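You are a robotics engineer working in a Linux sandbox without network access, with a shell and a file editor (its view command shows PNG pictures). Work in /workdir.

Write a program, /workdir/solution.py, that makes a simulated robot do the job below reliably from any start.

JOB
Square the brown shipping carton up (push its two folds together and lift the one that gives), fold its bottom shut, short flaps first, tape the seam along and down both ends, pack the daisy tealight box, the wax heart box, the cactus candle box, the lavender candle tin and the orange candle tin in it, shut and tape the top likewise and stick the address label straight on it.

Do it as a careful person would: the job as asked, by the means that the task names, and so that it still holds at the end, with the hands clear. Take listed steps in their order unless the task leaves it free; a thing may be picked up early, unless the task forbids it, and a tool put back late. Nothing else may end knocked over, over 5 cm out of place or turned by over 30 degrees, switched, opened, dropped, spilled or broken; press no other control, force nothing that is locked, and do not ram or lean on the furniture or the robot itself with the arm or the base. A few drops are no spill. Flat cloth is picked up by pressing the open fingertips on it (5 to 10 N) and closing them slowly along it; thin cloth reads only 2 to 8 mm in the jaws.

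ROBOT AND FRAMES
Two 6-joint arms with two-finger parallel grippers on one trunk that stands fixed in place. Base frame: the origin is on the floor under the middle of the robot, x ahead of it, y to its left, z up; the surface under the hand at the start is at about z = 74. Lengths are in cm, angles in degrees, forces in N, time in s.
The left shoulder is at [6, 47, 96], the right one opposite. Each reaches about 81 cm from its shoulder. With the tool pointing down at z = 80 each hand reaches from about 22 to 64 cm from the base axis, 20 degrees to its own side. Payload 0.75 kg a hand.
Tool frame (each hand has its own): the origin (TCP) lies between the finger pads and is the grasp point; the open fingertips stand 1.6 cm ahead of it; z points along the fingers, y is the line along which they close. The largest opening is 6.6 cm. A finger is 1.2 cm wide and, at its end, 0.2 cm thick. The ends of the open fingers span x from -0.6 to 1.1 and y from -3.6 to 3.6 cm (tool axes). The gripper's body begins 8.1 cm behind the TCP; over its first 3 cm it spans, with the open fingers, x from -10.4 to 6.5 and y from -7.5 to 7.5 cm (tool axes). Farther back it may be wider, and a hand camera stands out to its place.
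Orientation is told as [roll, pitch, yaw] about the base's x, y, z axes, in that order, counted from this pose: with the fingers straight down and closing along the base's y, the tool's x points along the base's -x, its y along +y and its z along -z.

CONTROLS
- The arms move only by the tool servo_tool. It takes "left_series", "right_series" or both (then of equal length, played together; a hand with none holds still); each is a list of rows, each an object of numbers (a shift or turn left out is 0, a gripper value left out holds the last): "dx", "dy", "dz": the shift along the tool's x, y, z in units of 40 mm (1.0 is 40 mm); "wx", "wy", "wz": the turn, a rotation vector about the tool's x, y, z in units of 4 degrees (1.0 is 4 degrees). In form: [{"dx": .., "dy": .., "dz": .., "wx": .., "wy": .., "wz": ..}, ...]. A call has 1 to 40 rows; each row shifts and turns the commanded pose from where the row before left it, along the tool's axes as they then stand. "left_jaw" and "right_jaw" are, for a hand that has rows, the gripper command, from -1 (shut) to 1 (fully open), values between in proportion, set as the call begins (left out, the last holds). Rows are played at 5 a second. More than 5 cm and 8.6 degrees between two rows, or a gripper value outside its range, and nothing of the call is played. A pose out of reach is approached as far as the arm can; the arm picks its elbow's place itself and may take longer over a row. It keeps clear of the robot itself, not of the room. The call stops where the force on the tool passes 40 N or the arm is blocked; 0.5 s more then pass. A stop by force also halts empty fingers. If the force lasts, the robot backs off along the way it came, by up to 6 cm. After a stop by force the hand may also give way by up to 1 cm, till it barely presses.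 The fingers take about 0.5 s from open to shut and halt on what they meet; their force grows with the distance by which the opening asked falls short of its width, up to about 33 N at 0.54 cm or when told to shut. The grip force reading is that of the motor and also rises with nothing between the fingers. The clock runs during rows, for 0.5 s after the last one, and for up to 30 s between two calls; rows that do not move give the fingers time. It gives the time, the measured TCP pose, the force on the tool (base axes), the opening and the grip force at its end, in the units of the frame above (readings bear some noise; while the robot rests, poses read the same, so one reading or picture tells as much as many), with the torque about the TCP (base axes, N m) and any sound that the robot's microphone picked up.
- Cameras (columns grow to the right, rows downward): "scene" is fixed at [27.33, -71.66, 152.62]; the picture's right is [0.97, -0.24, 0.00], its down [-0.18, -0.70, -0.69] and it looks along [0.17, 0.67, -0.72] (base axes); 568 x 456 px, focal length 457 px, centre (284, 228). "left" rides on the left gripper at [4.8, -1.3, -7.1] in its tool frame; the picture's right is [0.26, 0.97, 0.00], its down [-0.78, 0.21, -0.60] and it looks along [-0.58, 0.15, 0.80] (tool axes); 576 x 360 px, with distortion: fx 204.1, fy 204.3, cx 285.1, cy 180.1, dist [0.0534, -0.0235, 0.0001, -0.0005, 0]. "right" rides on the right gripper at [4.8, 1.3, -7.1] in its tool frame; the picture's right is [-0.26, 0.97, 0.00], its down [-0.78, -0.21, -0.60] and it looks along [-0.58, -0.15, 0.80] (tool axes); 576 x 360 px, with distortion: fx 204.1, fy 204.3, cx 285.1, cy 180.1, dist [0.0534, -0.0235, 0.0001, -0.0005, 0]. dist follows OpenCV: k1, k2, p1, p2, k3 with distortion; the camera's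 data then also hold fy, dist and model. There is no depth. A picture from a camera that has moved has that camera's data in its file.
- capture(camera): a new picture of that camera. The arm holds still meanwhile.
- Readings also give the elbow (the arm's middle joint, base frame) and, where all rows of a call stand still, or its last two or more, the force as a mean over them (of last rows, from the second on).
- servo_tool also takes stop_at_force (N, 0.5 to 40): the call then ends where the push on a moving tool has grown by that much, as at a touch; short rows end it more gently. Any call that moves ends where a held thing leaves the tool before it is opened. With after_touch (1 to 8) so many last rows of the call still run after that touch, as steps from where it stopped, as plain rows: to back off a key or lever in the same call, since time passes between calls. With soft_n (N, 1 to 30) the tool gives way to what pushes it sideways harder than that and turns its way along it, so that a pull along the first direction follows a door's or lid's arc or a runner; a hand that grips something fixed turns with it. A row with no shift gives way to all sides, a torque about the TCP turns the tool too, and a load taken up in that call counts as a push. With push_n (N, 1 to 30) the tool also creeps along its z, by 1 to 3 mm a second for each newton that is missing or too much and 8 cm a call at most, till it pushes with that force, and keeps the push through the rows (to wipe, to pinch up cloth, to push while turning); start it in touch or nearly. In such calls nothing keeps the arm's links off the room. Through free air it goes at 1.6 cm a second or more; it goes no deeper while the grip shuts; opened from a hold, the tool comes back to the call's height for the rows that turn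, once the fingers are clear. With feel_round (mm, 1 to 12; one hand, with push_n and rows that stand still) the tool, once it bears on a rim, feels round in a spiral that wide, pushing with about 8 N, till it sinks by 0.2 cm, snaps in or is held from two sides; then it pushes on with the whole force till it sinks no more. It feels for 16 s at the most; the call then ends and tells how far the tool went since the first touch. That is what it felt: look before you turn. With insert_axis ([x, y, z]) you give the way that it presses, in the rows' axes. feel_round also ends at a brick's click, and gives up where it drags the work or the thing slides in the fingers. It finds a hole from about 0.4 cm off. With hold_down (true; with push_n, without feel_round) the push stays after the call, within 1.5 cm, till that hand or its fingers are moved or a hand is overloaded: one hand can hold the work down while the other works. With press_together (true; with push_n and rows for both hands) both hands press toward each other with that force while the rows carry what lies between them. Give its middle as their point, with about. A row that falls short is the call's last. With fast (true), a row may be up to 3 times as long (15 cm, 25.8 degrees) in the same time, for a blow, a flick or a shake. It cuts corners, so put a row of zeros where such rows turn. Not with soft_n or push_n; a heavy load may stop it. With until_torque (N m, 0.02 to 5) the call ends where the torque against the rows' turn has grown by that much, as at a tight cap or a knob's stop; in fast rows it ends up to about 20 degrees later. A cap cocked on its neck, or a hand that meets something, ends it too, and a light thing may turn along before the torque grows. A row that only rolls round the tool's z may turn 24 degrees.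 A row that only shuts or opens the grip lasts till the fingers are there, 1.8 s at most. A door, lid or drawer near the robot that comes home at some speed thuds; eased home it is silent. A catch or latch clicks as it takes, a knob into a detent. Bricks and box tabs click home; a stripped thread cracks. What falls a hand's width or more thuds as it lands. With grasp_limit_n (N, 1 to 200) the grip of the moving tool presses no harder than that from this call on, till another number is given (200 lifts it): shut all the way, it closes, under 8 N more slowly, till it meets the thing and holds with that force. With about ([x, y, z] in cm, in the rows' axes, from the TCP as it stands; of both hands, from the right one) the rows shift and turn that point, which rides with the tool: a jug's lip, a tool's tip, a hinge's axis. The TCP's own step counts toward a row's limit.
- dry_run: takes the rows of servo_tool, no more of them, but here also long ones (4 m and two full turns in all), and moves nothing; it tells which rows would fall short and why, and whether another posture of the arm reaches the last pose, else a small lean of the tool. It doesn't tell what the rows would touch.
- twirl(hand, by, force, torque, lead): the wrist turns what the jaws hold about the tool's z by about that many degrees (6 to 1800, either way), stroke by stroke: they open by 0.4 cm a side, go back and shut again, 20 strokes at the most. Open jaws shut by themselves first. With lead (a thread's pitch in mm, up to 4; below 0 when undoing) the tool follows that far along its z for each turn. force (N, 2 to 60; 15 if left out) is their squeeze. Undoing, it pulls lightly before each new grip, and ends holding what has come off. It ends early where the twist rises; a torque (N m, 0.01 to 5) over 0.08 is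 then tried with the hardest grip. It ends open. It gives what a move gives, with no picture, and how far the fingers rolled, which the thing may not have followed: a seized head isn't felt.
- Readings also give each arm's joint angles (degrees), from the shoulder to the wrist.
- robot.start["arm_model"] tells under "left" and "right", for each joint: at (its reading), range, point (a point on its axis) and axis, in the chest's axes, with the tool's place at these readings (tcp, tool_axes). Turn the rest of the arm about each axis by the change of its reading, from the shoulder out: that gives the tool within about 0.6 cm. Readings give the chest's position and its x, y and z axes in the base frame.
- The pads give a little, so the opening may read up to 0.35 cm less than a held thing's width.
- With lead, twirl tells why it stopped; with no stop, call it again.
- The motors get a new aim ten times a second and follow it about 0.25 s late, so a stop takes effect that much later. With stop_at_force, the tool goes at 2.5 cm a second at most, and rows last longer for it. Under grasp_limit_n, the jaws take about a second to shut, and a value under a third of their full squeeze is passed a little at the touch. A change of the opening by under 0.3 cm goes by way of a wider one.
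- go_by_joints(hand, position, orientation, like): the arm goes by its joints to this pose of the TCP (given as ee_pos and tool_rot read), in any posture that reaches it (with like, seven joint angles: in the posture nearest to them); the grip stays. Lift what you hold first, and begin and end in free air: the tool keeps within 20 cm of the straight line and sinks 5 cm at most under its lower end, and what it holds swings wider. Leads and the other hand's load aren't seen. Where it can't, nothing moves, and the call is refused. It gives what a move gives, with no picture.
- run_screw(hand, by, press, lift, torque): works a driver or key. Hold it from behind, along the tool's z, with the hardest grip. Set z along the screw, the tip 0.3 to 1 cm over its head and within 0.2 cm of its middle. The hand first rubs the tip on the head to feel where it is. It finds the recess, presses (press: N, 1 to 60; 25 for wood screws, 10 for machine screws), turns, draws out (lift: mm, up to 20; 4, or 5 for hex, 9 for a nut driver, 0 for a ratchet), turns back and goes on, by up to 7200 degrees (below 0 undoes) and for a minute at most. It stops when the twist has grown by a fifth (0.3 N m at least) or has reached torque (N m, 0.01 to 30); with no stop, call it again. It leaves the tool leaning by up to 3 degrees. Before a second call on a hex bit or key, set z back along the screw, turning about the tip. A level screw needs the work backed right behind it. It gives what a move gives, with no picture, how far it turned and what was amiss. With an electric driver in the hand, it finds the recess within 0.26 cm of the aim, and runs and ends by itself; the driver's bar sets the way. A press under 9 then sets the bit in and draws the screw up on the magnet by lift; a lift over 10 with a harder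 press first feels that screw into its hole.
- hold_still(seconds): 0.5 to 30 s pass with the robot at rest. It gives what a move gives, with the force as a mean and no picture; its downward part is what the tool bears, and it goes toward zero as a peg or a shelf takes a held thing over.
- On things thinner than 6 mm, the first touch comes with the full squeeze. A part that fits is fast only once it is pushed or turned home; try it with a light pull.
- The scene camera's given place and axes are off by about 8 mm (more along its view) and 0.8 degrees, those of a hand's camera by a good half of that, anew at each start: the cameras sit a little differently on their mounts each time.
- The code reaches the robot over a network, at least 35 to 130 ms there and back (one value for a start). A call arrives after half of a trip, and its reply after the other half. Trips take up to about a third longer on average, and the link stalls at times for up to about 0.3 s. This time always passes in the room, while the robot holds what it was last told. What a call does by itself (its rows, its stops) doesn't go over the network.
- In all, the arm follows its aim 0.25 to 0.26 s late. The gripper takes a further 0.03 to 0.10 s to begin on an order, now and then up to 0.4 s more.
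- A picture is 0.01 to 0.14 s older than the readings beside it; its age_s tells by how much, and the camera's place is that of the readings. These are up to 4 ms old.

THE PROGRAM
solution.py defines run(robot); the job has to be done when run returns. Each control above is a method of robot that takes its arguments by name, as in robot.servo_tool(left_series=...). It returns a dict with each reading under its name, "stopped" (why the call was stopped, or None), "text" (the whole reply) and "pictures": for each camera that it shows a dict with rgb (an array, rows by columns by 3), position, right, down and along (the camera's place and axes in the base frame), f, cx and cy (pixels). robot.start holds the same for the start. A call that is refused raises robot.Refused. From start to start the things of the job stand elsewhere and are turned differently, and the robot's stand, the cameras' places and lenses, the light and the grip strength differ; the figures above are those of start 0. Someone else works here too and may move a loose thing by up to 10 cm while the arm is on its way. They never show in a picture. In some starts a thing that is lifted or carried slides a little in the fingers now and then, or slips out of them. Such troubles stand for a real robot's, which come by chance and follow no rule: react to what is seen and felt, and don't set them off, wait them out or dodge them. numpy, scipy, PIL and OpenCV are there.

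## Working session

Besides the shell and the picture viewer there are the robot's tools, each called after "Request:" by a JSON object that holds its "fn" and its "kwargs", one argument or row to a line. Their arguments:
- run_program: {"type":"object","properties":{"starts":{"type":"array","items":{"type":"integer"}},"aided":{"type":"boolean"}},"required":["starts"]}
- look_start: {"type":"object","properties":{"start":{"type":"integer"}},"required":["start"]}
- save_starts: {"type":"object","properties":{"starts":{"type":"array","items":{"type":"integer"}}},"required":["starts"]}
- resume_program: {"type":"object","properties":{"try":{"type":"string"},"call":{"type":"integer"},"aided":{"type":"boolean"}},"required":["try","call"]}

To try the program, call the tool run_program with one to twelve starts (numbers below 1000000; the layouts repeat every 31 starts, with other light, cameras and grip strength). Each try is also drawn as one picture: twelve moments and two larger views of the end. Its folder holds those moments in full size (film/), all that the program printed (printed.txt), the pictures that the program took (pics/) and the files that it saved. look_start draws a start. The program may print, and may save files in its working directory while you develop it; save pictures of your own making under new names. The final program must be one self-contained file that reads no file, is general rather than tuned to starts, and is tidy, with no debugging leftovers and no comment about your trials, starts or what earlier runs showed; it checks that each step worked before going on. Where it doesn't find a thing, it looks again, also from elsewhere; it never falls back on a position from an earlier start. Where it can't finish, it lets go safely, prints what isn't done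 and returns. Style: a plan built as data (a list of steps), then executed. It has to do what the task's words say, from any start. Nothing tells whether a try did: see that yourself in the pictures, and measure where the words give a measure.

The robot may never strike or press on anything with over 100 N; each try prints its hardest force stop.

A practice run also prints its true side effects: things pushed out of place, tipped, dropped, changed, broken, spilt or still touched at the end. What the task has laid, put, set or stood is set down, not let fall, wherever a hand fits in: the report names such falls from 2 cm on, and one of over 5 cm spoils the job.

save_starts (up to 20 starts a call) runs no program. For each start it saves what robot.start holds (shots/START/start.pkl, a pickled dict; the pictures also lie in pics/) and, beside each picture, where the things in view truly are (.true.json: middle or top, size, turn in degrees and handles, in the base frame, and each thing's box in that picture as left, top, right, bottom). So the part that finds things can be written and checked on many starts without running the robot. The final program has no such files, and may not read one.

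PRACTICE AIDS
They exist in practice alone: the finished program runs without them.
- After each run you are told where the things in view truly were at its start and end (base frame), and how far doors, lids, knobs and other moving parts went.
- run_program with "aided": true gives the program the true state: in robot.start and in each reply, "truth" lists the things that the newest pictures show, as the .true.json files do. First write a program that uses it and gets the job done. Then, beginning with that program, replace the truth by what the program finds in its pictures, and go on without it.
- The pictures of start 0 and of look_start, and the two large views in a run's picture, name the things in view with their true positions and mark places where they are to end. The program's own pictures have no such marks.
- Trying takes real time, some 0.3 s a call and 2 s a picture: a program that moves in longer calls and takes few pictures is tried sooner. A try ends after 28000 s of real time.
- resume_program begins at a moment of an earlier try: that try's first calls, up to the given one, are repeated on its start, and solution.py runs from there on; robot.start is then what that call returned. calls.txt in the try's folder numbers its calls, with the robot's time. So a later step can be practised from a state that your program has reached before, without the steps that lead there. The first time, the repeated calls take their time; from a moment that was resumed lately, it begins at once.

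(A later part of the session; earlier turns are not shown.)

View /workdir/tmp/a.png

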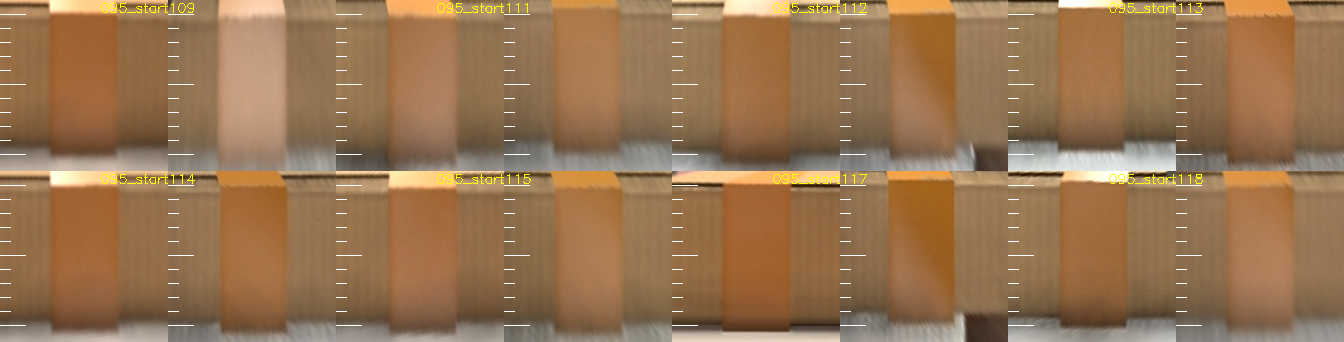

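```bash
cd /workdir && cat src/h_tape.py
```

```text
# ---------------------------------------------------------------------------------------------------------------------
# Taping
# ---------------------------------------------------------------------------------------------------------------------

ROLLER, ROLLER_RADIUS = vec(23.55, -3.35, 0), 1.1
GUN_WEIGHT, GUN_MIDDLE = 2.8, vec(11.5, 1.5, 0)
GUN_BALLS = np.array([(x, 0, 0, 1.7) for x in (-4.5, -2, 0.5, 3, 5.5)]
                     + [(13.2 + 3 * cos(angle), 2.55 + 3 * sin(angle), 0, 3.2) for angle in range(0, 360, 45)]
                     + [(x, y, 1.6 * side, 1.4) for side in SIDES for x, y in (ROLLER[:2], (21.5, -1.8), (19, -1.5))])
GUN_HANG = Pose((4.7, -0.1, -0.95), axes_along(vec(sin(51), 0, -cos(51)), -Y))  # sunk until its handle meets the hand
GRIP_STIFFNESS = 0.7  # N m per degree

GUN_CANT = 3.5  # sideways, so that the push on the roller keeps the handle against the hand
GUN_DRIFT = (-0.6, -1.5, -1.9)  # how far beside the seam the roller is aimed for that: first end, top, second end

# The tape's way. For each point: x and z on the carton, the way that the surface faces there, the gun's lean, and the
# forces that press the roller on and pull it along.
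BEFORE_THE_FIRST_END = (-END - 2.5, 2.2, -90, -55)
ON_THE_FIRST_END = (-END, 0.6, -90, -58, 4, 0)
UP_THE_FIRST_END = [(-END, 1.5, -90, -63, 5, 2), (-END, 3.7, -90, -63, 5, 2)]
ROUND_THE_FIRST_END = [(-END, 4.2, -90, -60, 3.5, 2), (-END - 0.4, 5, -90, -56, 0, 2), (-END - 0.2, 7.4, -90, -48, 0, 2),
                       (-11.5, TOP + 1.1, 0, -32, 0, 2.5)]
ON_THE_SEAM = (-11.3, TOP, 0, -22, 8, 2)
ALONG_THE_SEAM = [(x, TOP, 0, -15, 9, 0.7) for x in (-8.6, -5.3, -2, 1.2, 4.4, 7.6, 10.6)]
ROUND_THE_SECOND_END = [(11.2, TOP, 0, 0, 6, 0.7), (11.6, TOP, 0, 30, 3, 0.7), (END + 0.3, TOP, 45, 44, 0, 1),
                        (END + 0.4, 4, 90, 57, 0, 0), (END + 0.3, 2.6, 90, 66, 0, 0)]
ON_THE_SECOND_END = (END, 2.6, 90, 66, 5, 0)
DOWN_THE_SECOND_END = (END, 1.2, 90, 65, 6.5, 0.7)
FARTHEST_POINTS = (*UP_THE_FIRST_END, ON_THE_SECOND_END, DOWN_THE_SECOND_END)
SECOND_TRIES = ((1.5, 0), (2, -1.3), (2, 1.3), (4, 0))  # how much harder, and how far to the side
CUTTING_LEANS = (-40, -48, -52, -56, -60)


def roller_at(carton, grip, x, z, facing, lean, push=0.0, pull=0.0):
    """The waypoint at which the gun's roller bears on the carton."""
    outward, onward = carton.R @ turn(Y, facing)[:, 2], carton.R @ turn(Y, facing)[:, 0]
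    axes = carton.R @ turn(Y, lean) @ turn(X, -GUN_CANT) @ np.c_[-Z, -X, Y]
    gun = Pose(carton(x, np.interp(facing, (-90, 0, 90), GUN_DRIFT), z) + ROLLER_RADIUS * outward - axes @ ROLLER, axes)
    tool, force = gun @ grip, pull * onward - push * outward
    moment = np.cross(gun(ROLLER) - tool.p, force) / 100
    return Press(Pose(tool.p, turn(axes[:, 2], moment @ axes[:, 2] / GRIP_STIFFNESS) @ tool.R), force + GUN_WEIGHT * Z,
                 moment + np.cross(gun(GUN_MIDDLE) - tool.p, GUN_WEIGHT * Z) / 100)


def way_to_handle(gun, tilt, swing):
    """Tool poses from above the lying gun down to its handle. Going up, they tilt so that the gun stays about level."""
    return [gun.pose @ Pose((4.5, 0, height - 0.7), turn(Z, swing) @ turn(Y, -tilt - 1.7 * height) @ turn(X, 180))
            for height in (10, 4, 0)]


def take_gun(job):
    body, right, gun = job.body, job.right, job.gun

    def merit(slant):
        places, attitudes = map(np.array, zip(*((pose.p, pose.R) for pose in way_to_handle(gun, *slant))))
        ease = body.ease(right, places, attitudes, job.obstacles(gun, TABLE_TOP), 5)[0]
        return min(ease.min(), 0.8) + min(slant[0] / 50, slant[0] / 15 - 0.4) - abs(slant[1]) / 25

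    slant = max(lattice(range(-10, 36, 5), range(-15, 16, 5)), key=merit)
    log('   gun tilt', slant, round(merit(slant) - slant[0] / 50 + abs(slant[1]) / 25, 1))
    hover_over(job, right, gun, way_to_handle(gun, *slant)[0], 5)
    above, near, grasp = way = way_to_handle(gun, *slant)
    body.settle(right, near)
    job.confirm(gun, right)
    body.settle(right, grasp, 0.3)
    body.set_jaws(right, 0, 0.6)
    if not 1.7 < body.width(right) < 2.7:
        body.set_jaws(right, 5)
        raise Trouble("the hand has missed the tape gun's handle")
    job.held[right] = gun
    job.homes.setdefault(gun, way)
    right.load = np.c_[GUN_HANG.local(GUN_BALLS[:, :3]), GUN_BALLS[:, 3]]
    body.move(right, near, above)
    dbg(job, ('hang',), False)
    for limit in (14, 200):  # a light grip lets the gun sink until its handle rests against the hand
        body.set_jaws(right, 0, 1, grasp_limit_n=limit)
        dbg(job, ('hang',), False)
    right.opening = body.width(right)
    body.anchor(right)


def gun_in_hand(job, views):
    """The tool's pose on the gun, as the pictures show it."""
    tool = job.body.tool(job.right)

    def grip(x):
        return GUN_HANG @ Pose(x[:3], from_rotvec(x[3:]))

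    def model(x):
        return [(placed(blocks, tool @ grip(x).inverse()), paint) for blocks, paint in job.gun.parts]

    x = refine([view.past(job.carton.blocks()) for view in views], model, (0.4, 0.1, 0.4, 1, 5, 1), (1.5, 1, 0.6, 0.4))[0]
    log('   in hand', x)
    if abs(x[4]) > 9:
        raise Trouble("the tape gun sits askew in the hand")
    return grip(x)


def bring_gun_up(job):
    """Bring the gun before the carton's first end; returns the tool's pose on it."""
    body, right = job.body, job.right
    body.travel(right, roller_at(job.carton.pose, GUN_HANG, *BEFORE_THE_FIRST_END).pose, job.obstacles())
    views = job.look(job.left, right)
    job.carton = find_carton(views, job.carton) or job.carton
    grip = gun_in_hand(job, views)
    if min(right.comfort_at(roller_at(job.carton.pose, grip, *point).pose) for point in FARTHEST_POINTS) < 0:
        raise Trouble("the carton has turned too far for the tape gun to reach both its ends")
    return grip


class Strip:
    """A strip of tape that is being laid. Tape that comes off the roll is heard to rip, about every 2.6 cm."""

    def __init__(self, job, grip):
        self.job, self.grip, self.point = job, grip, BEFORE_THE_FIRST_END
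        self.harder = self.aside = 0.0

    def guide(self, *points):
        seam = self.job.carton.pose @ Pose(self.aside * Y)
        self.job.body.move(self.job.right, *(roller_at(seam, self.grip, *point) for point in points), speed=3, turn_rate=15)
        dbg(self.job, ('tape', self.grip, (*points[-1], self.aside)), False)

    def roll(self, *points):
        """Tells whether tape has come off the roll on the way. It may part only at the very ends of the strip."""
        body, right, roller = self.job.body, self.job.right, self.grip.local(ROLLER)
        self.guide(*((*place, push + self.harder * (push > 3), pull) for *place, push, pull in points))
        if "snap" in body.heard and points[-1][1] > 2.5:
            raise Trouble("the tape has parted")
        if np.linalg.norm(body.tool(right)(roller) - right.pose(roller)) > 3.2:
            raise Trouble("the tape gun has not followed the carton")
        self.point = points[-1]
        return "rip" in body.heard

    def stick(self, point):
        """Roll to a point; if the tape does not take, lift the roller and set it down again. Tells whether it took."""
        if self.roll(point):
            return True
        (x, z, facing, lean, push, pull), pressed, aimed = point, self.harder, self.aside
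        for harder, aside in SECOND_TRIES:
            self.harder, self.aside, z = harder, aimed + aside, z + 0.3 * abs(sin(facing))
            if self.roll((x + sin(facing), z + cos(facing), facing, lean, 0, pull), (x, z, facing, lean, push, pull)):
                return True
        self.harder, self.aside = pressed, aimed
        return False

    def run(self, points):
        if not all(map(self.stick, points)):
            raise Trouble("the tape does not take on the seam")

    def cut(self):
        """Tip the gun back until its blade parts the tape."""
        x, z, facing, *_ = self.point
        for push, lean in itertools.product((4.5, 7), CUTTING_LEANS):
            if "snap" in self.job.body.heard:
                return
            self.guide((x, z, facing, facing + lean, push + self.harder / 2, 1))
        raise Trouble("the blade does not cut the tape")

    def finish(self):
        """Cut the tape, if the gun has got to the second end, and lift the gun clear; elsewhere that tears the tape."""
        body, (x, z, facing, *_) = self.job.body, self.point
        if body.width(self.job.right) < 1:
            return
        if facing > 0:
            self.cut()
        elif x < 1 - END:
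            x, facing = -END, -90
        out = x + 2 * sin(facing)
        way = [(out, z + 0.5 + 2 * cos(facing), facing, np.interp(facing, (-90, 0, 90), (-55, -15, 38))),
               (out, 9 + 7 * cos(facing), facing, 20 * sin(facing))]
        body.move(self.job.right, *(roller_at(self.job.carton.pose, self.grip, *point) for point in way))
        body.anchor(self.job.right)


def hold_beside_seam(job):
    """Shift the left hand out of the gun's way, to hold the carton down beside the seam."""
    body, left, pose = job.body, job.left, job.carton.pose
    gun_lane = Block(pose @ Pose((10, 6, 30)), (40, 10, 24))
    spot = pose(4, -6.3, TOP)
    ease, q = body.ease(left, touching(spot + 1.5 * Z, Z, ATTITUDES), ATTITUDES, job.obstacles() + [gun_lane], SHUT)
    axes = ATTITUDES[(np.minimum(ease, 1) - np.abs(q - left.q).max(1) / 150).argmax()]
    log('   beside', ease.max().round(1), angle_between(axes, left.pose.R).round())
    body.move(left, left.pose.shifted(2.5 * Z))
    body.anchor(left)
    body.set_jaws(left, SHUT)
    body.settle(left, touch(spot + 1.5 * Z, Z, axes).pose, 0.4)
    body.move(left, touch(spot, Z, axes), touch(spot, Z, axes, 13), speed=2)


def tape_seam(job):
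    """One strip of tape: up the first end, along the seam, down the second end, and cut."""
    take_gun(job)
    strip = Strip(job, bring_gun_up(job))
    try:
        job.body.settle(job.right, roller_at(job.carton.pose, strip.grip, -END - 1.5, *ON_THE_FIRST_END[1:4]).pose, 0.3)
        dbg(job, ('tape', strip.grip, 'ready'))
        if not strip.stick(ON_THE_FIRST_END):
            raise Trouble("the tape does not take on the end wall")
        strip.roll(*UP_THE_FIRST_END)
        strip.roll(*ROUND_THE_FIRST_END)
        strip.harder = 0
        strip.stick(ON_THE_SEAM)
        strip.run(ALONG_THE_SEAM[:3])
        hold_beside_seam(job)
        strip.run(ALONG_THE_SEAM[3:])
        strip.roll(*ROUND_THE_SECOND_END)
        strip.harder = 0
        strip.stick(ON_THE_SECOND_END)
        strip.roll(DOWN_THE_SECOND_END)
        dbg(job, 'far wall')
    finally:
        strip.finish()
        job.body.move(job.left, job.left.pose.shifted(8 * Z))
        job.body.anchor(job.left)


def put_back(job, arm):
    """Set what a hand holds down where it was picked up."""
    way = job.homes[job.held[arm]]
    job.body.travel(arm, way[0], job.obstacles())
    job.body.move(arm, *way[1:], speed=4)
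    release(job, arm, *way[-2::-1])


def return_gun(job):
    """Lay the gun down where it lay at first, also if it has been lost on the way."""
    for _ in range(3):
        if job.right in job.held:
            put_back(job, job.right)
        job.find(job.gun, job.look(job.right))
        if np.linalg.norm(way_to_handle(job.gun, 0, 0)[-1].p - job.homes[job.gun][-1].p) < 3:
            return
        take_gun(job)
    raise Trouble("the tape gun does not stay in its place")


TAPE_ENDS = [(lattice((side * END,), (0,), (3.8, 3, 2.2, 1.4)), side * X) for side in SIDES]  # points and normal
TAPE_SEAM = [(lattice(side * np.linspace(1, 11, 6), (0,), (TOP,)), Z) for side in SIDES]


def taped(views, carton, points, normal):
    """For points on the line of the seam, whether some view shows another colour there than on either side."""
    strips = carton(points[:, None] + np.outer((-1.2, 0, 1.2, -5, -4, 4, 5), Y))
    contrast = np.zeros(len(points))
    for view in views:
        if unit(carton.local(view.pose.p) - points.mean(0)) @ normal > 0.2:
            pixels = view.project(strips)
            colours = sample(view.saturation, pixels, 0) * np.exp(1j * np.radians(sample(view.hue, pixels, 0)))
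            apart = np.abs(colours[:, :3].mean(1, keepdims=True) - colours[:, 3:]).min(1)
            contrast = np.maximum(contrast, apart * ~sample(view.hidden, pixels, 0, 1).any(1))
    log('   taped', contrast) if contrast.min() < 0.06 < contrast.max() * 2 else None
    return contrast > 0.04


def check_tape(job):
    """See that the tape lies along the seam and down both ends."""
    job.carton, views = replace(job.carton, upper=CLOSED), []
    for swerve in (0, 50, 50):
        for arm in job.body.arms:
            job.face(arm, job.carton.pose(-arm.sign * END, 0, 3), 14, swerve, 2 * job.carton.pose.R @ vec(-arm.sign, 0, 1))
        views += job.look(*job.body.arms)
        job.carton = find_carton(views, job.carton) or job.carton
        if all([taped(views, job.carton.pose, *line).mean() > 0.7 for line in TAPE_ENDS + TAPE_SEAM]):
            job.carton = replace(job.carton, taped=True)
            return
    raise Trouble("the tape does not lie all along the seam and down both ends")
```

View /workdir/runs/095_start111/film.png

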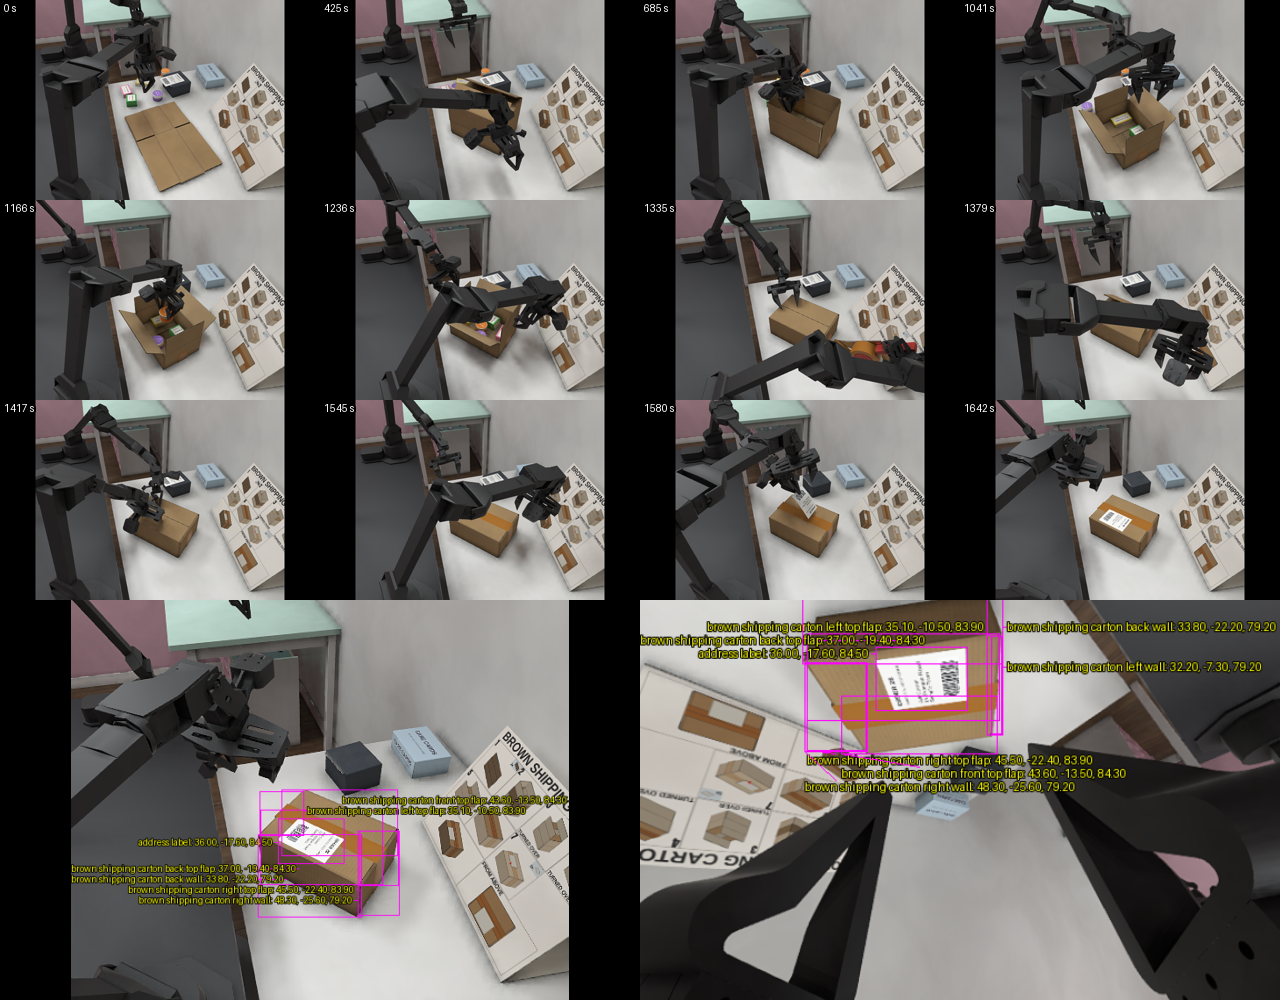

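```bash
cd /workdir && dev/sp 095_start111 160 178 | cut -c1-230; echo; dev/sp 095_start111 668 690 | cut -c1-230
```

```text
#160 hang [-1.2 0.4 -0.4] [-1 -6 2] 23.1
 carton 0 [40.5 -16.4] 134 0 [90 90 89 90] 0.08 0.89
 in hand [-0.73 0.01 -0.04 -0.1 -7.13 0.1]
#167 tape ready est [-14.9 -0.6 0.6] -58 true [-14.4 -1.1 -0.2] -57 rips 0 d=[0.4 -0.3 0] dyaw=0
#168 tape [-12.4 0.6 -90 -58 4 0 0] est [-13.1 -0.8 1.5] -59 true [-13.3 -0.7 -0.5] -53 rips 0 
#169 tape [-12.4 0.9 -90 -58 5.5 0 0] est [-13 -0.7 2] -58 true [-13.2 -0.4 -0] -53 rips 0 
#170 tape [-12.4 1.2 -90 -58 6 0 -1.3] est [-13 -2.1 2.3] -58 true [-13.3 -1.4 -0] -52 rips 0 
#171 tape [-12.4 1.5 -90 -58 6 0 1.3] est [-12.9 0.6 2.5] -58 true [-13.2 1.6 0.4] -53 rips 0 
#172 tape [-12.4 1.8 -90 -58 8 0 0] est [-12.8 -0.5 3] -59 true [-13.3 1.4 0.8] -53 rips 0 
#175 !!TROUBLE the tape does not take on the end wall tape_seam d=[0.5 -0.5 0] dyaw=0 tilt 90 lW 89 rW 89 B:89,94,54,54 T:?,-0,2,?
 carton 0 [40.5 -16.2] 133 0 [90 90 54 52] 0.04 0.85
 find tape g [33 -61.6] -2 [0.13 0.19 1.07] 0.97 1.0
 find label [53.2 10.1] 9 [0.04 0.04 0.43] 0.82 1.0
 find daisy [39.9 19.6] 155 [0.08 0.06 1.07] 0.94 1.0
 find wax he [28.8 14.9] 95 [0.07 0.07 1.29] 0.95 1.0
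 find cactus [29.9 5.6] 80 [0.06 0.09 1.58] 0.82 1.0
 find lavend [34.6 14.9] 0 [0.05 0.06 0] 0.92 1.0
 find orange [54.3 24.5] 0 [0.06 0.04 0] 0.83 1.0
 carton 0 [40.6 -16.2] 134 0 [90 90 52 52] 0.05 0.89
 flaps [1.5 0.9] [-36, -36, -36, -36] [0, 0, 0, 0]
 carton 0 [40.6 -16.1] 133 0 [90 90 52 53] 0.06 0.9

#676 tape ready est [-14.9 -0.4 0.8] -58 true [-14.9 1 0] -56 rips 0 d=[0.6 -0.3 -0] dyaw=0
#677 tape [-12.4 0.6 -90 -58 4 0 0] est [-13 -0.8 1.5] -59 true [-13.1 0.7 0.3] -56 rips 0 
#678 tape [-12.4 0.9 -90 -58 5.5 0 0] est [-12.6 -0.6 1.9] -59 true [-13.1 1.1 0.2] -54 rips 0 
#679 tape [-12.4 1.2 -90 -58 6 0 -1.3] est [-12.7 -2 1.9] -59 true [-13 -0.6 0.1] -54 rips 1 
 TEXT 680 ['heard: snap, rip']
#680 tape [-12.4 3.7 -90 -63 7 2 -1.3] est [-12.6 -2 5.3] -65 true [-13.2 1 3.1] -59 rips 1 SNAP 
#683 !!TROUBLE the tape has parted tape_seam/roll d=[0.6 -0.3 -0] dyaw=0 tilt 90 lW 90 rW 90 B:?,?,?,? T:88,88,53,53
 carton 0 [40.2 -16.7] 131 0 [90 90 54 53] 0.04 0.94
 find tape g [32.7 -62.1] 0 [0.09 0.08 0.5] 0.92 1.0
 find label [53.1 10.1] 9 [0.04 0.03 0.45] 0.83 1.0
 carton 0 [40.3 -16.8] 131 0 [90 90 52 54] 0.04 0.95
 flaps [1.5 0.4] [-32, -32, -32, -32] [0, 0, 0, 0]
 carton 0 [40.3 -16.7] 131 0 [90 90 52 54] 0.06 0.85
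```

```bash
cd /workdir && cat src/a_geometry.py src/b_arm.py
```

```text
"""Erect a flat shipping carton, tape its bottom, pack five goods, tape the top and stick the label on.

Lengths are in cm, angles in degrees, forces in N and torques in N m. PLAN, at the end of the file, lists the steps.
"""
import copy
import functools
import itertools
from dataclasses import dataclass, field, replace

import cv2
import numpy as np
from scipy.ndimage import map_coordinates
from scipy.spatial.distance import cdist
from scipy.spatial.transform import Rotation


class Trouble(Exception):
    """A step did not work out."""


# ---------------------------------------------------------------------------------------------------------------------
# Geometry
# ---------------------------------------------------------------------------------------------------------------------

X, Y, Z = np.eye(3)
SIDES = (1, -1)
TABLE = 74.0


def vec(*values):
    return np.array(values, float)


def unit(a):
    return a / np.linalg.norm(a, axis=-1, keepdims=True)


def sin(degrees):
    return np.sin(np.radians(degrees))


def cos(degrees):
    return np.cos(np.radians(degrees))


def atan2(y, x):
    return np.degrees(np.arctan2(y, x))


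def wrap(degrees, period=360):
    return (degrees + period / 2) % period - period / 2


def turn(axis, degrees):
    """The rotation about an axis; a stack of rotations for an array of angles."""
    x, y, z = axis / np.sqrt(axis @ axis)
    skew = np.array([[0, -z, y], [z, 0, -x], [-y, x, 0]])
    angle = np.asarray(degrees, float)[..., None, None]
    return np.eye(3) + sin(angle) * skew + (1 - cos(angle)) * (skew @ skew)


def from_rotvec(degrees):
    return Rotation.from_rotvec(np.radians(degrees)).as_matrix()


def to_rotvec(axes):
    return np.degrees(Rotation.from_matrix(axes).as_rotvec())


def angle_between(a, b):
    """The angle of the turn between two sets of axes, or stacks of them."""
    return np.degrees(np.arccos(np.clip(((a * b).sum((-1, -2)) - 1) / 2, -1, 1)))


def axes_along(z, y):
    """Axes with the given z and a y as near as can be to the given one."""
    z = unit(z)
    y = unit(y - z * (z @ y))
    return np.c_[np.cross(y, z), y, z]


class Pose:
    """A place p and axes R. Poses compose with @; called with points, a pose carries them out of its own frame."""

    def __init__(self, p=(0, 0, 0), R=np.eye(3)):
        self.p, self.R = np.array(p, float), np.array(R, float)

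    def __matmul__(self, other):
        return Pose(self(other.p), self.R @ other.R)

    def __call__(self, *points):
        return self.p + np.asarray(points[0] if len(points) == 1 else points, float) @ self.R.T

    def local(self, points):
        return (points - self.p) @ self.R

    def inverse(self):
        return Pose(-self.p @ self.R, self.R.T)

    def shifted(self, by):
        return Pose(self.p + by, self.R)

    def toward(self, other, share):
        return Pose(self.p + share * (other.p - self.p), self.R @ from_rotvec(share * to_rotvec(self.R.T @ other.R)))

    @property
    def yaw(self):
        return atan2(self.R[1, 0], self.R[0, 0])


def level(x, y, z, yaw):
    return Pose((x, y, z), turn(Z, yaw))


@dataclass(eq=False)
class Block:
    """A box-shaped obstacle."""
    pose: Pose
    half: tuple

    def distance(self, points):
        beyond = np.abs(self.pose.local(points)) - self.half
        outside = np.maximum(beyond, 0)
        inside = np.minimum(np.maximum(np.maximum(beyond[..., 0], beyond[..., 1]), beyond[..., 2]), 0)
        return np.sqrt(np.einsum("...i,...i", outside, outside)) + inside

    def pierced(self, eye, points, until=np.inf):
        """Whether the lines of sight from an eye through points meet the block, within a share of the way to them."""
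        origin, rays = self.pose.local(eye), (points - eye) @ self.pose.R + 1e-9
        middle, half = -origin / rays, np.abs(self.half / rays)
        return np.maximum((middle - half).max(-1), 0) < np.minimum((middle + half).min(-1), until)


class Balls:
    """An obstacle made of balls, such as an arm."""

    def __init__(self, centres, radii):
        self.centres, self.radii = centres.reshape(-1, 3), radii
        self.pose, self.half = Pose(self.centres.mean(0)), np.ptp(self.centres, axis=0)

    def distance(self, points):
        return (cdist(points.reshape(-1, 3), self.centres) - self.radii).min(1).reshape(points.shape[:-1])


def placed(blocks, pose):
    return [Block(pose @ block.pose, block.half) for block in blocks]


def lattice(*ticks):
    return np.stack(np.meshgrid(*ticks, indexing="ij"), -1).reshape(-1, len(ticks)).astype(float)


# ---------------------------------------------------------------------------------------------------------------------
# The arms: kinematics, hull, softness
# ---------------------------------------------------------------------------------------------------------------------

UPPER_ARM, FOREARM, HAND, ELBOW_KINK = 30.59, 30.0, 20.0, 11.3
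REACH = 59.8
JOINT_LOW, JOINT_HIGH = vec(-80, -60, 20, -168, -100, -168), vec(120, 69, 172, 168, 122, 168)
STIFFNESS = vec(2.0, 2.7, 4.5, 1.3, 1.0, 0.3)  # N m per degree
FINGERTIP, WIDE, SHUT = 1.6, 6.6, 0.3
POINTING_DOWN = np.diag([-1.0, 1.0, -1.0])


def fingertip_at(point, axes, x=0.25, y=0.0):
    """The tool pose that puts a place on the line of the fingertips at a point."""
    return Pose(point - axes @ vec(x, y, FINGERTIP), axes)


class Arm:
    """One arm. Joint angles and poses are true ones: readings plus the errors that calibration has found."""

    def __init__(self, name):
        self.name = name
        self.sign = 1 if name == "right" else -1
        self.zero_error = np.zeros(6)
        self.base_error = np.zeros(3)
        self.q = np.zeros(6)          # where the joints are meant to be
        self.give = np.zeros(6)       # how far beyond that they are commanded, in order to press
        self.rubbing = np.zeros(6)    # which way each joint's friction is loaded, from -1 to 1
        self.command = Pose()         # the pose that the robot was last told, in its own reckoning
        self.opening = WIDE
        self.load = np.zeros((0, 4))  # balls (x, y, z, radius) that cover the held thing, in the tool frame

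    @property
    def shoulder(self):
        return vec(6, -47 * self.sign, 96) + self.base_error

    def links(self, q):
        """Elbow, wrist and tool axes for joint angles, or for a stack of them."""
        waist = turn(Z, self.sign * q[..., 0])
        elbow = self.shoulder + UPPER_ARM * (waist @ turn(Y, q[..., 1] + ELBOW_KINK))[..., 2]
        forearm = waist @ turn(Y, q[..., 1] + q[..., 2])
        tool = forearm @ turn(Z, self.sign * q[..., 3]) @ turn(Y, q[..., 4]) @ turn(Z, self.sign * q[..., 5])
        return elbow, elbow + FOREARM * forearm[..., 2], tool

    def pose_at(self, q):
        _, wrist, tool = self.links(q)
        return Pose(wrist + HAND * tool[:, 2], tool)

    @property
    def pose(self):
        return self.pose_at(self.q)

    def solve(self, p, R):
        """Joint angles, with the wrist bent downward, and the shoulder-to-wrist distance for stacks of tool poses."""
        wrist = p - HAND * R[..., 2] - self.shoulder
        stretch = np.linalg.norm(wrist, axis=-1)
        heading = atan2(wrist[..., 1], wrist[..., 0])
        bend = np.degrees(np.arccos(np.clip(
            (stretch ** 2 - UPPER_ARM ** 2 - FOREARM ** 2) / (2 * UPPER_ARM * FOREARM), -1, 1)))
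        lean = (atan2(np.hypot(wrist[..., 0], wrist[..., 1]), wrist[..., 2])
                - atan2(FOREARM * sin(bend), UPPER_ARM + FOREARM * cos(bend)))
        rest = np.swapaxes(turn(Z, heading) @ turn(Y, lean + bend), -1, -2) @ R
        return np.stack([self.sign * heading, lean - ELBOW_KINK, bend + ELBOW_KINK,
                         self.sign * atan2(rest[..., 1, 2], rest[..., 0, 2]),
                         np.degrees(np.arccos(np.clip(rest[..., 2, 2], -1, 1))),
                         self.sign * atan2(rest[..., 2, 1], -rest[..., 2, 0])], -1), stretch

    def joints_for(self, pose, like=None):
        """Joint angles for a pose; with like, in that one of the wrist's two postures which is nearer to these."""
        q, stretch = self.solve(pose.p, pose.R)
        if like is not None:
            flipped = vec(*q[:3], wrap(q[3] + 180), -q[4], wrap(q[5] + 180))
            q = min(q, flipped, key=lambda option: np.abs(option - like).sum())
        if stretch > REACH or (q < JOINT_LOW).any() or (q > JOINT_HIGH).any():
            raise Trouble(f"the {self.name} arm does not reach {pose.p.round(1)} (joints {q.round()})")
        return q

    @staticmethod
    def comfort(q, stretch):
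        """How far postures are from the arm's limits and from a straight wrist, on the scale of a clearance."""
        wrist_limit = np.where(np.abs(q[..., 5]) > 125, 100, 120)
        return np.min([(REACH - 0.3 - stretch) * 0.7, (68 - q[..., 1]) / 3, (155 - q[..., 2]) / 6,
                       (150 - np.abs(q[..., 3])) / 8, (q[..., 4] - 10) / 8, (wrist_limit - q[..., 4]) / 5,
                       (165 - np.abs(q[..., 5])) / 8], 0)

    def comfort_at(self, pose):
        return self.comfort(*self.solve(pose.p, pose.R))

    def give_for(self, q, force, moment):
        """How far beyond q the joints must be commanded for the tool to exert a force and a moment."""
        _, wrist, tool = self.links(q + np.r_[np.zeros((1, 6)), np.eye(6) * 0.01])
        places = (wrist + HAND * tool[..., 2]) / 100
        work = (places[1:] - places[0]) @ force + np.radians(to_rotvec(tool[1:] @ tool[0].T)) @ moment
        return work / np.radians(0.01) / STIFFNESS

    def softness(self, q):
        """By how much the joints sag under the arm's weight, and by how much they stick."""
        elbow, wrist, tool = self.links(q)
        outward = turn(Z, self.sign * q[0])[:, 0]
        weight = (0.079 * (elbow - self.shoulder) + 0.113 * (wrist - self.shoulder) + 0.74 * tool[:, 2]) @ outward
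        return vec(0, 0.17 * weight, -0.1, 0, 0.15, 0), vec(0.15, 0.68 + 0.11 * abs(weight), 0.6, 0.3, 0.35, 0.3)

    def command_for(self, q):
        """The pose to tell the robot so that the joints come to rest at q."""
        sag, friction = self.softness(q)
        return self.pose_at(q - self.zero_error - sag + friction * self.rubbing).shifted(-self.base_error)

    def hand_balls(self, opening):
        """Balls (x, y, z, radius) that cover the hand, in the tool frame."""
        finger = [(0.25, 0.2, 0.9, 0.7), (0.2, 0.5, -1.3, 1.0), (0.1, 0.9, -3.5, 1.5), (-1.2, 1.3, -6, 1.5),
                  (1.2, 1.3, -6, 1.5)]
        fingers = [(x, side * (opening / 2 + y), z, radius) for x, y, z, radius in finger for side in SIDES]
        rail = [(x, y, -9.3, 1.7) for x in (-2, 2) for y in (-6, -3, 0, 3, 6)]
        bracket = [(x, y, z, 1.8) for x, z in ((-8, -12.2), (-10.2, -11.3)) for y in (-1.2, 1.2)]
        rest = [(-5, 0, -12.3, 2.4), (4.9, 1.3 * self.sign, -8.4, 1.8), (0, 0, -13, 3.2), (0, 0, -17, 3.4),
                (0, 0, -20, 3.6)]
        return np.array(fingers + rail + bracket + rest)

    def hull(self, q, balls):
        """Centres and radii of balls that cover the hand and the arm, for a stack of joint angles."""
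        elbow, wrist, tool = self.links(q)
        hand = wrist[:, None] + (balls[:, :3] + HAND * Z) @ np.swapaxes(tool, 1, 2)
        shares = np.linspace(0, 1, 7)[1:, None]
        forearm = wrist[:, None] + (elbow - wrist)[:, None] * shares
        return np.concatenate([hand, forearm], 1), np.r_[balls[:, 3], 3, 3, 3, 3.5, 4, 5]

    def obstacle(self, q, opening):
        """The arm with its load, as the other arm has to keep clear of it."""
        centres, radii = self.hull(q[None], np.r_[self.hand_balls(opening), self.load])
        return Balls(centres, radii + 0.8)
```

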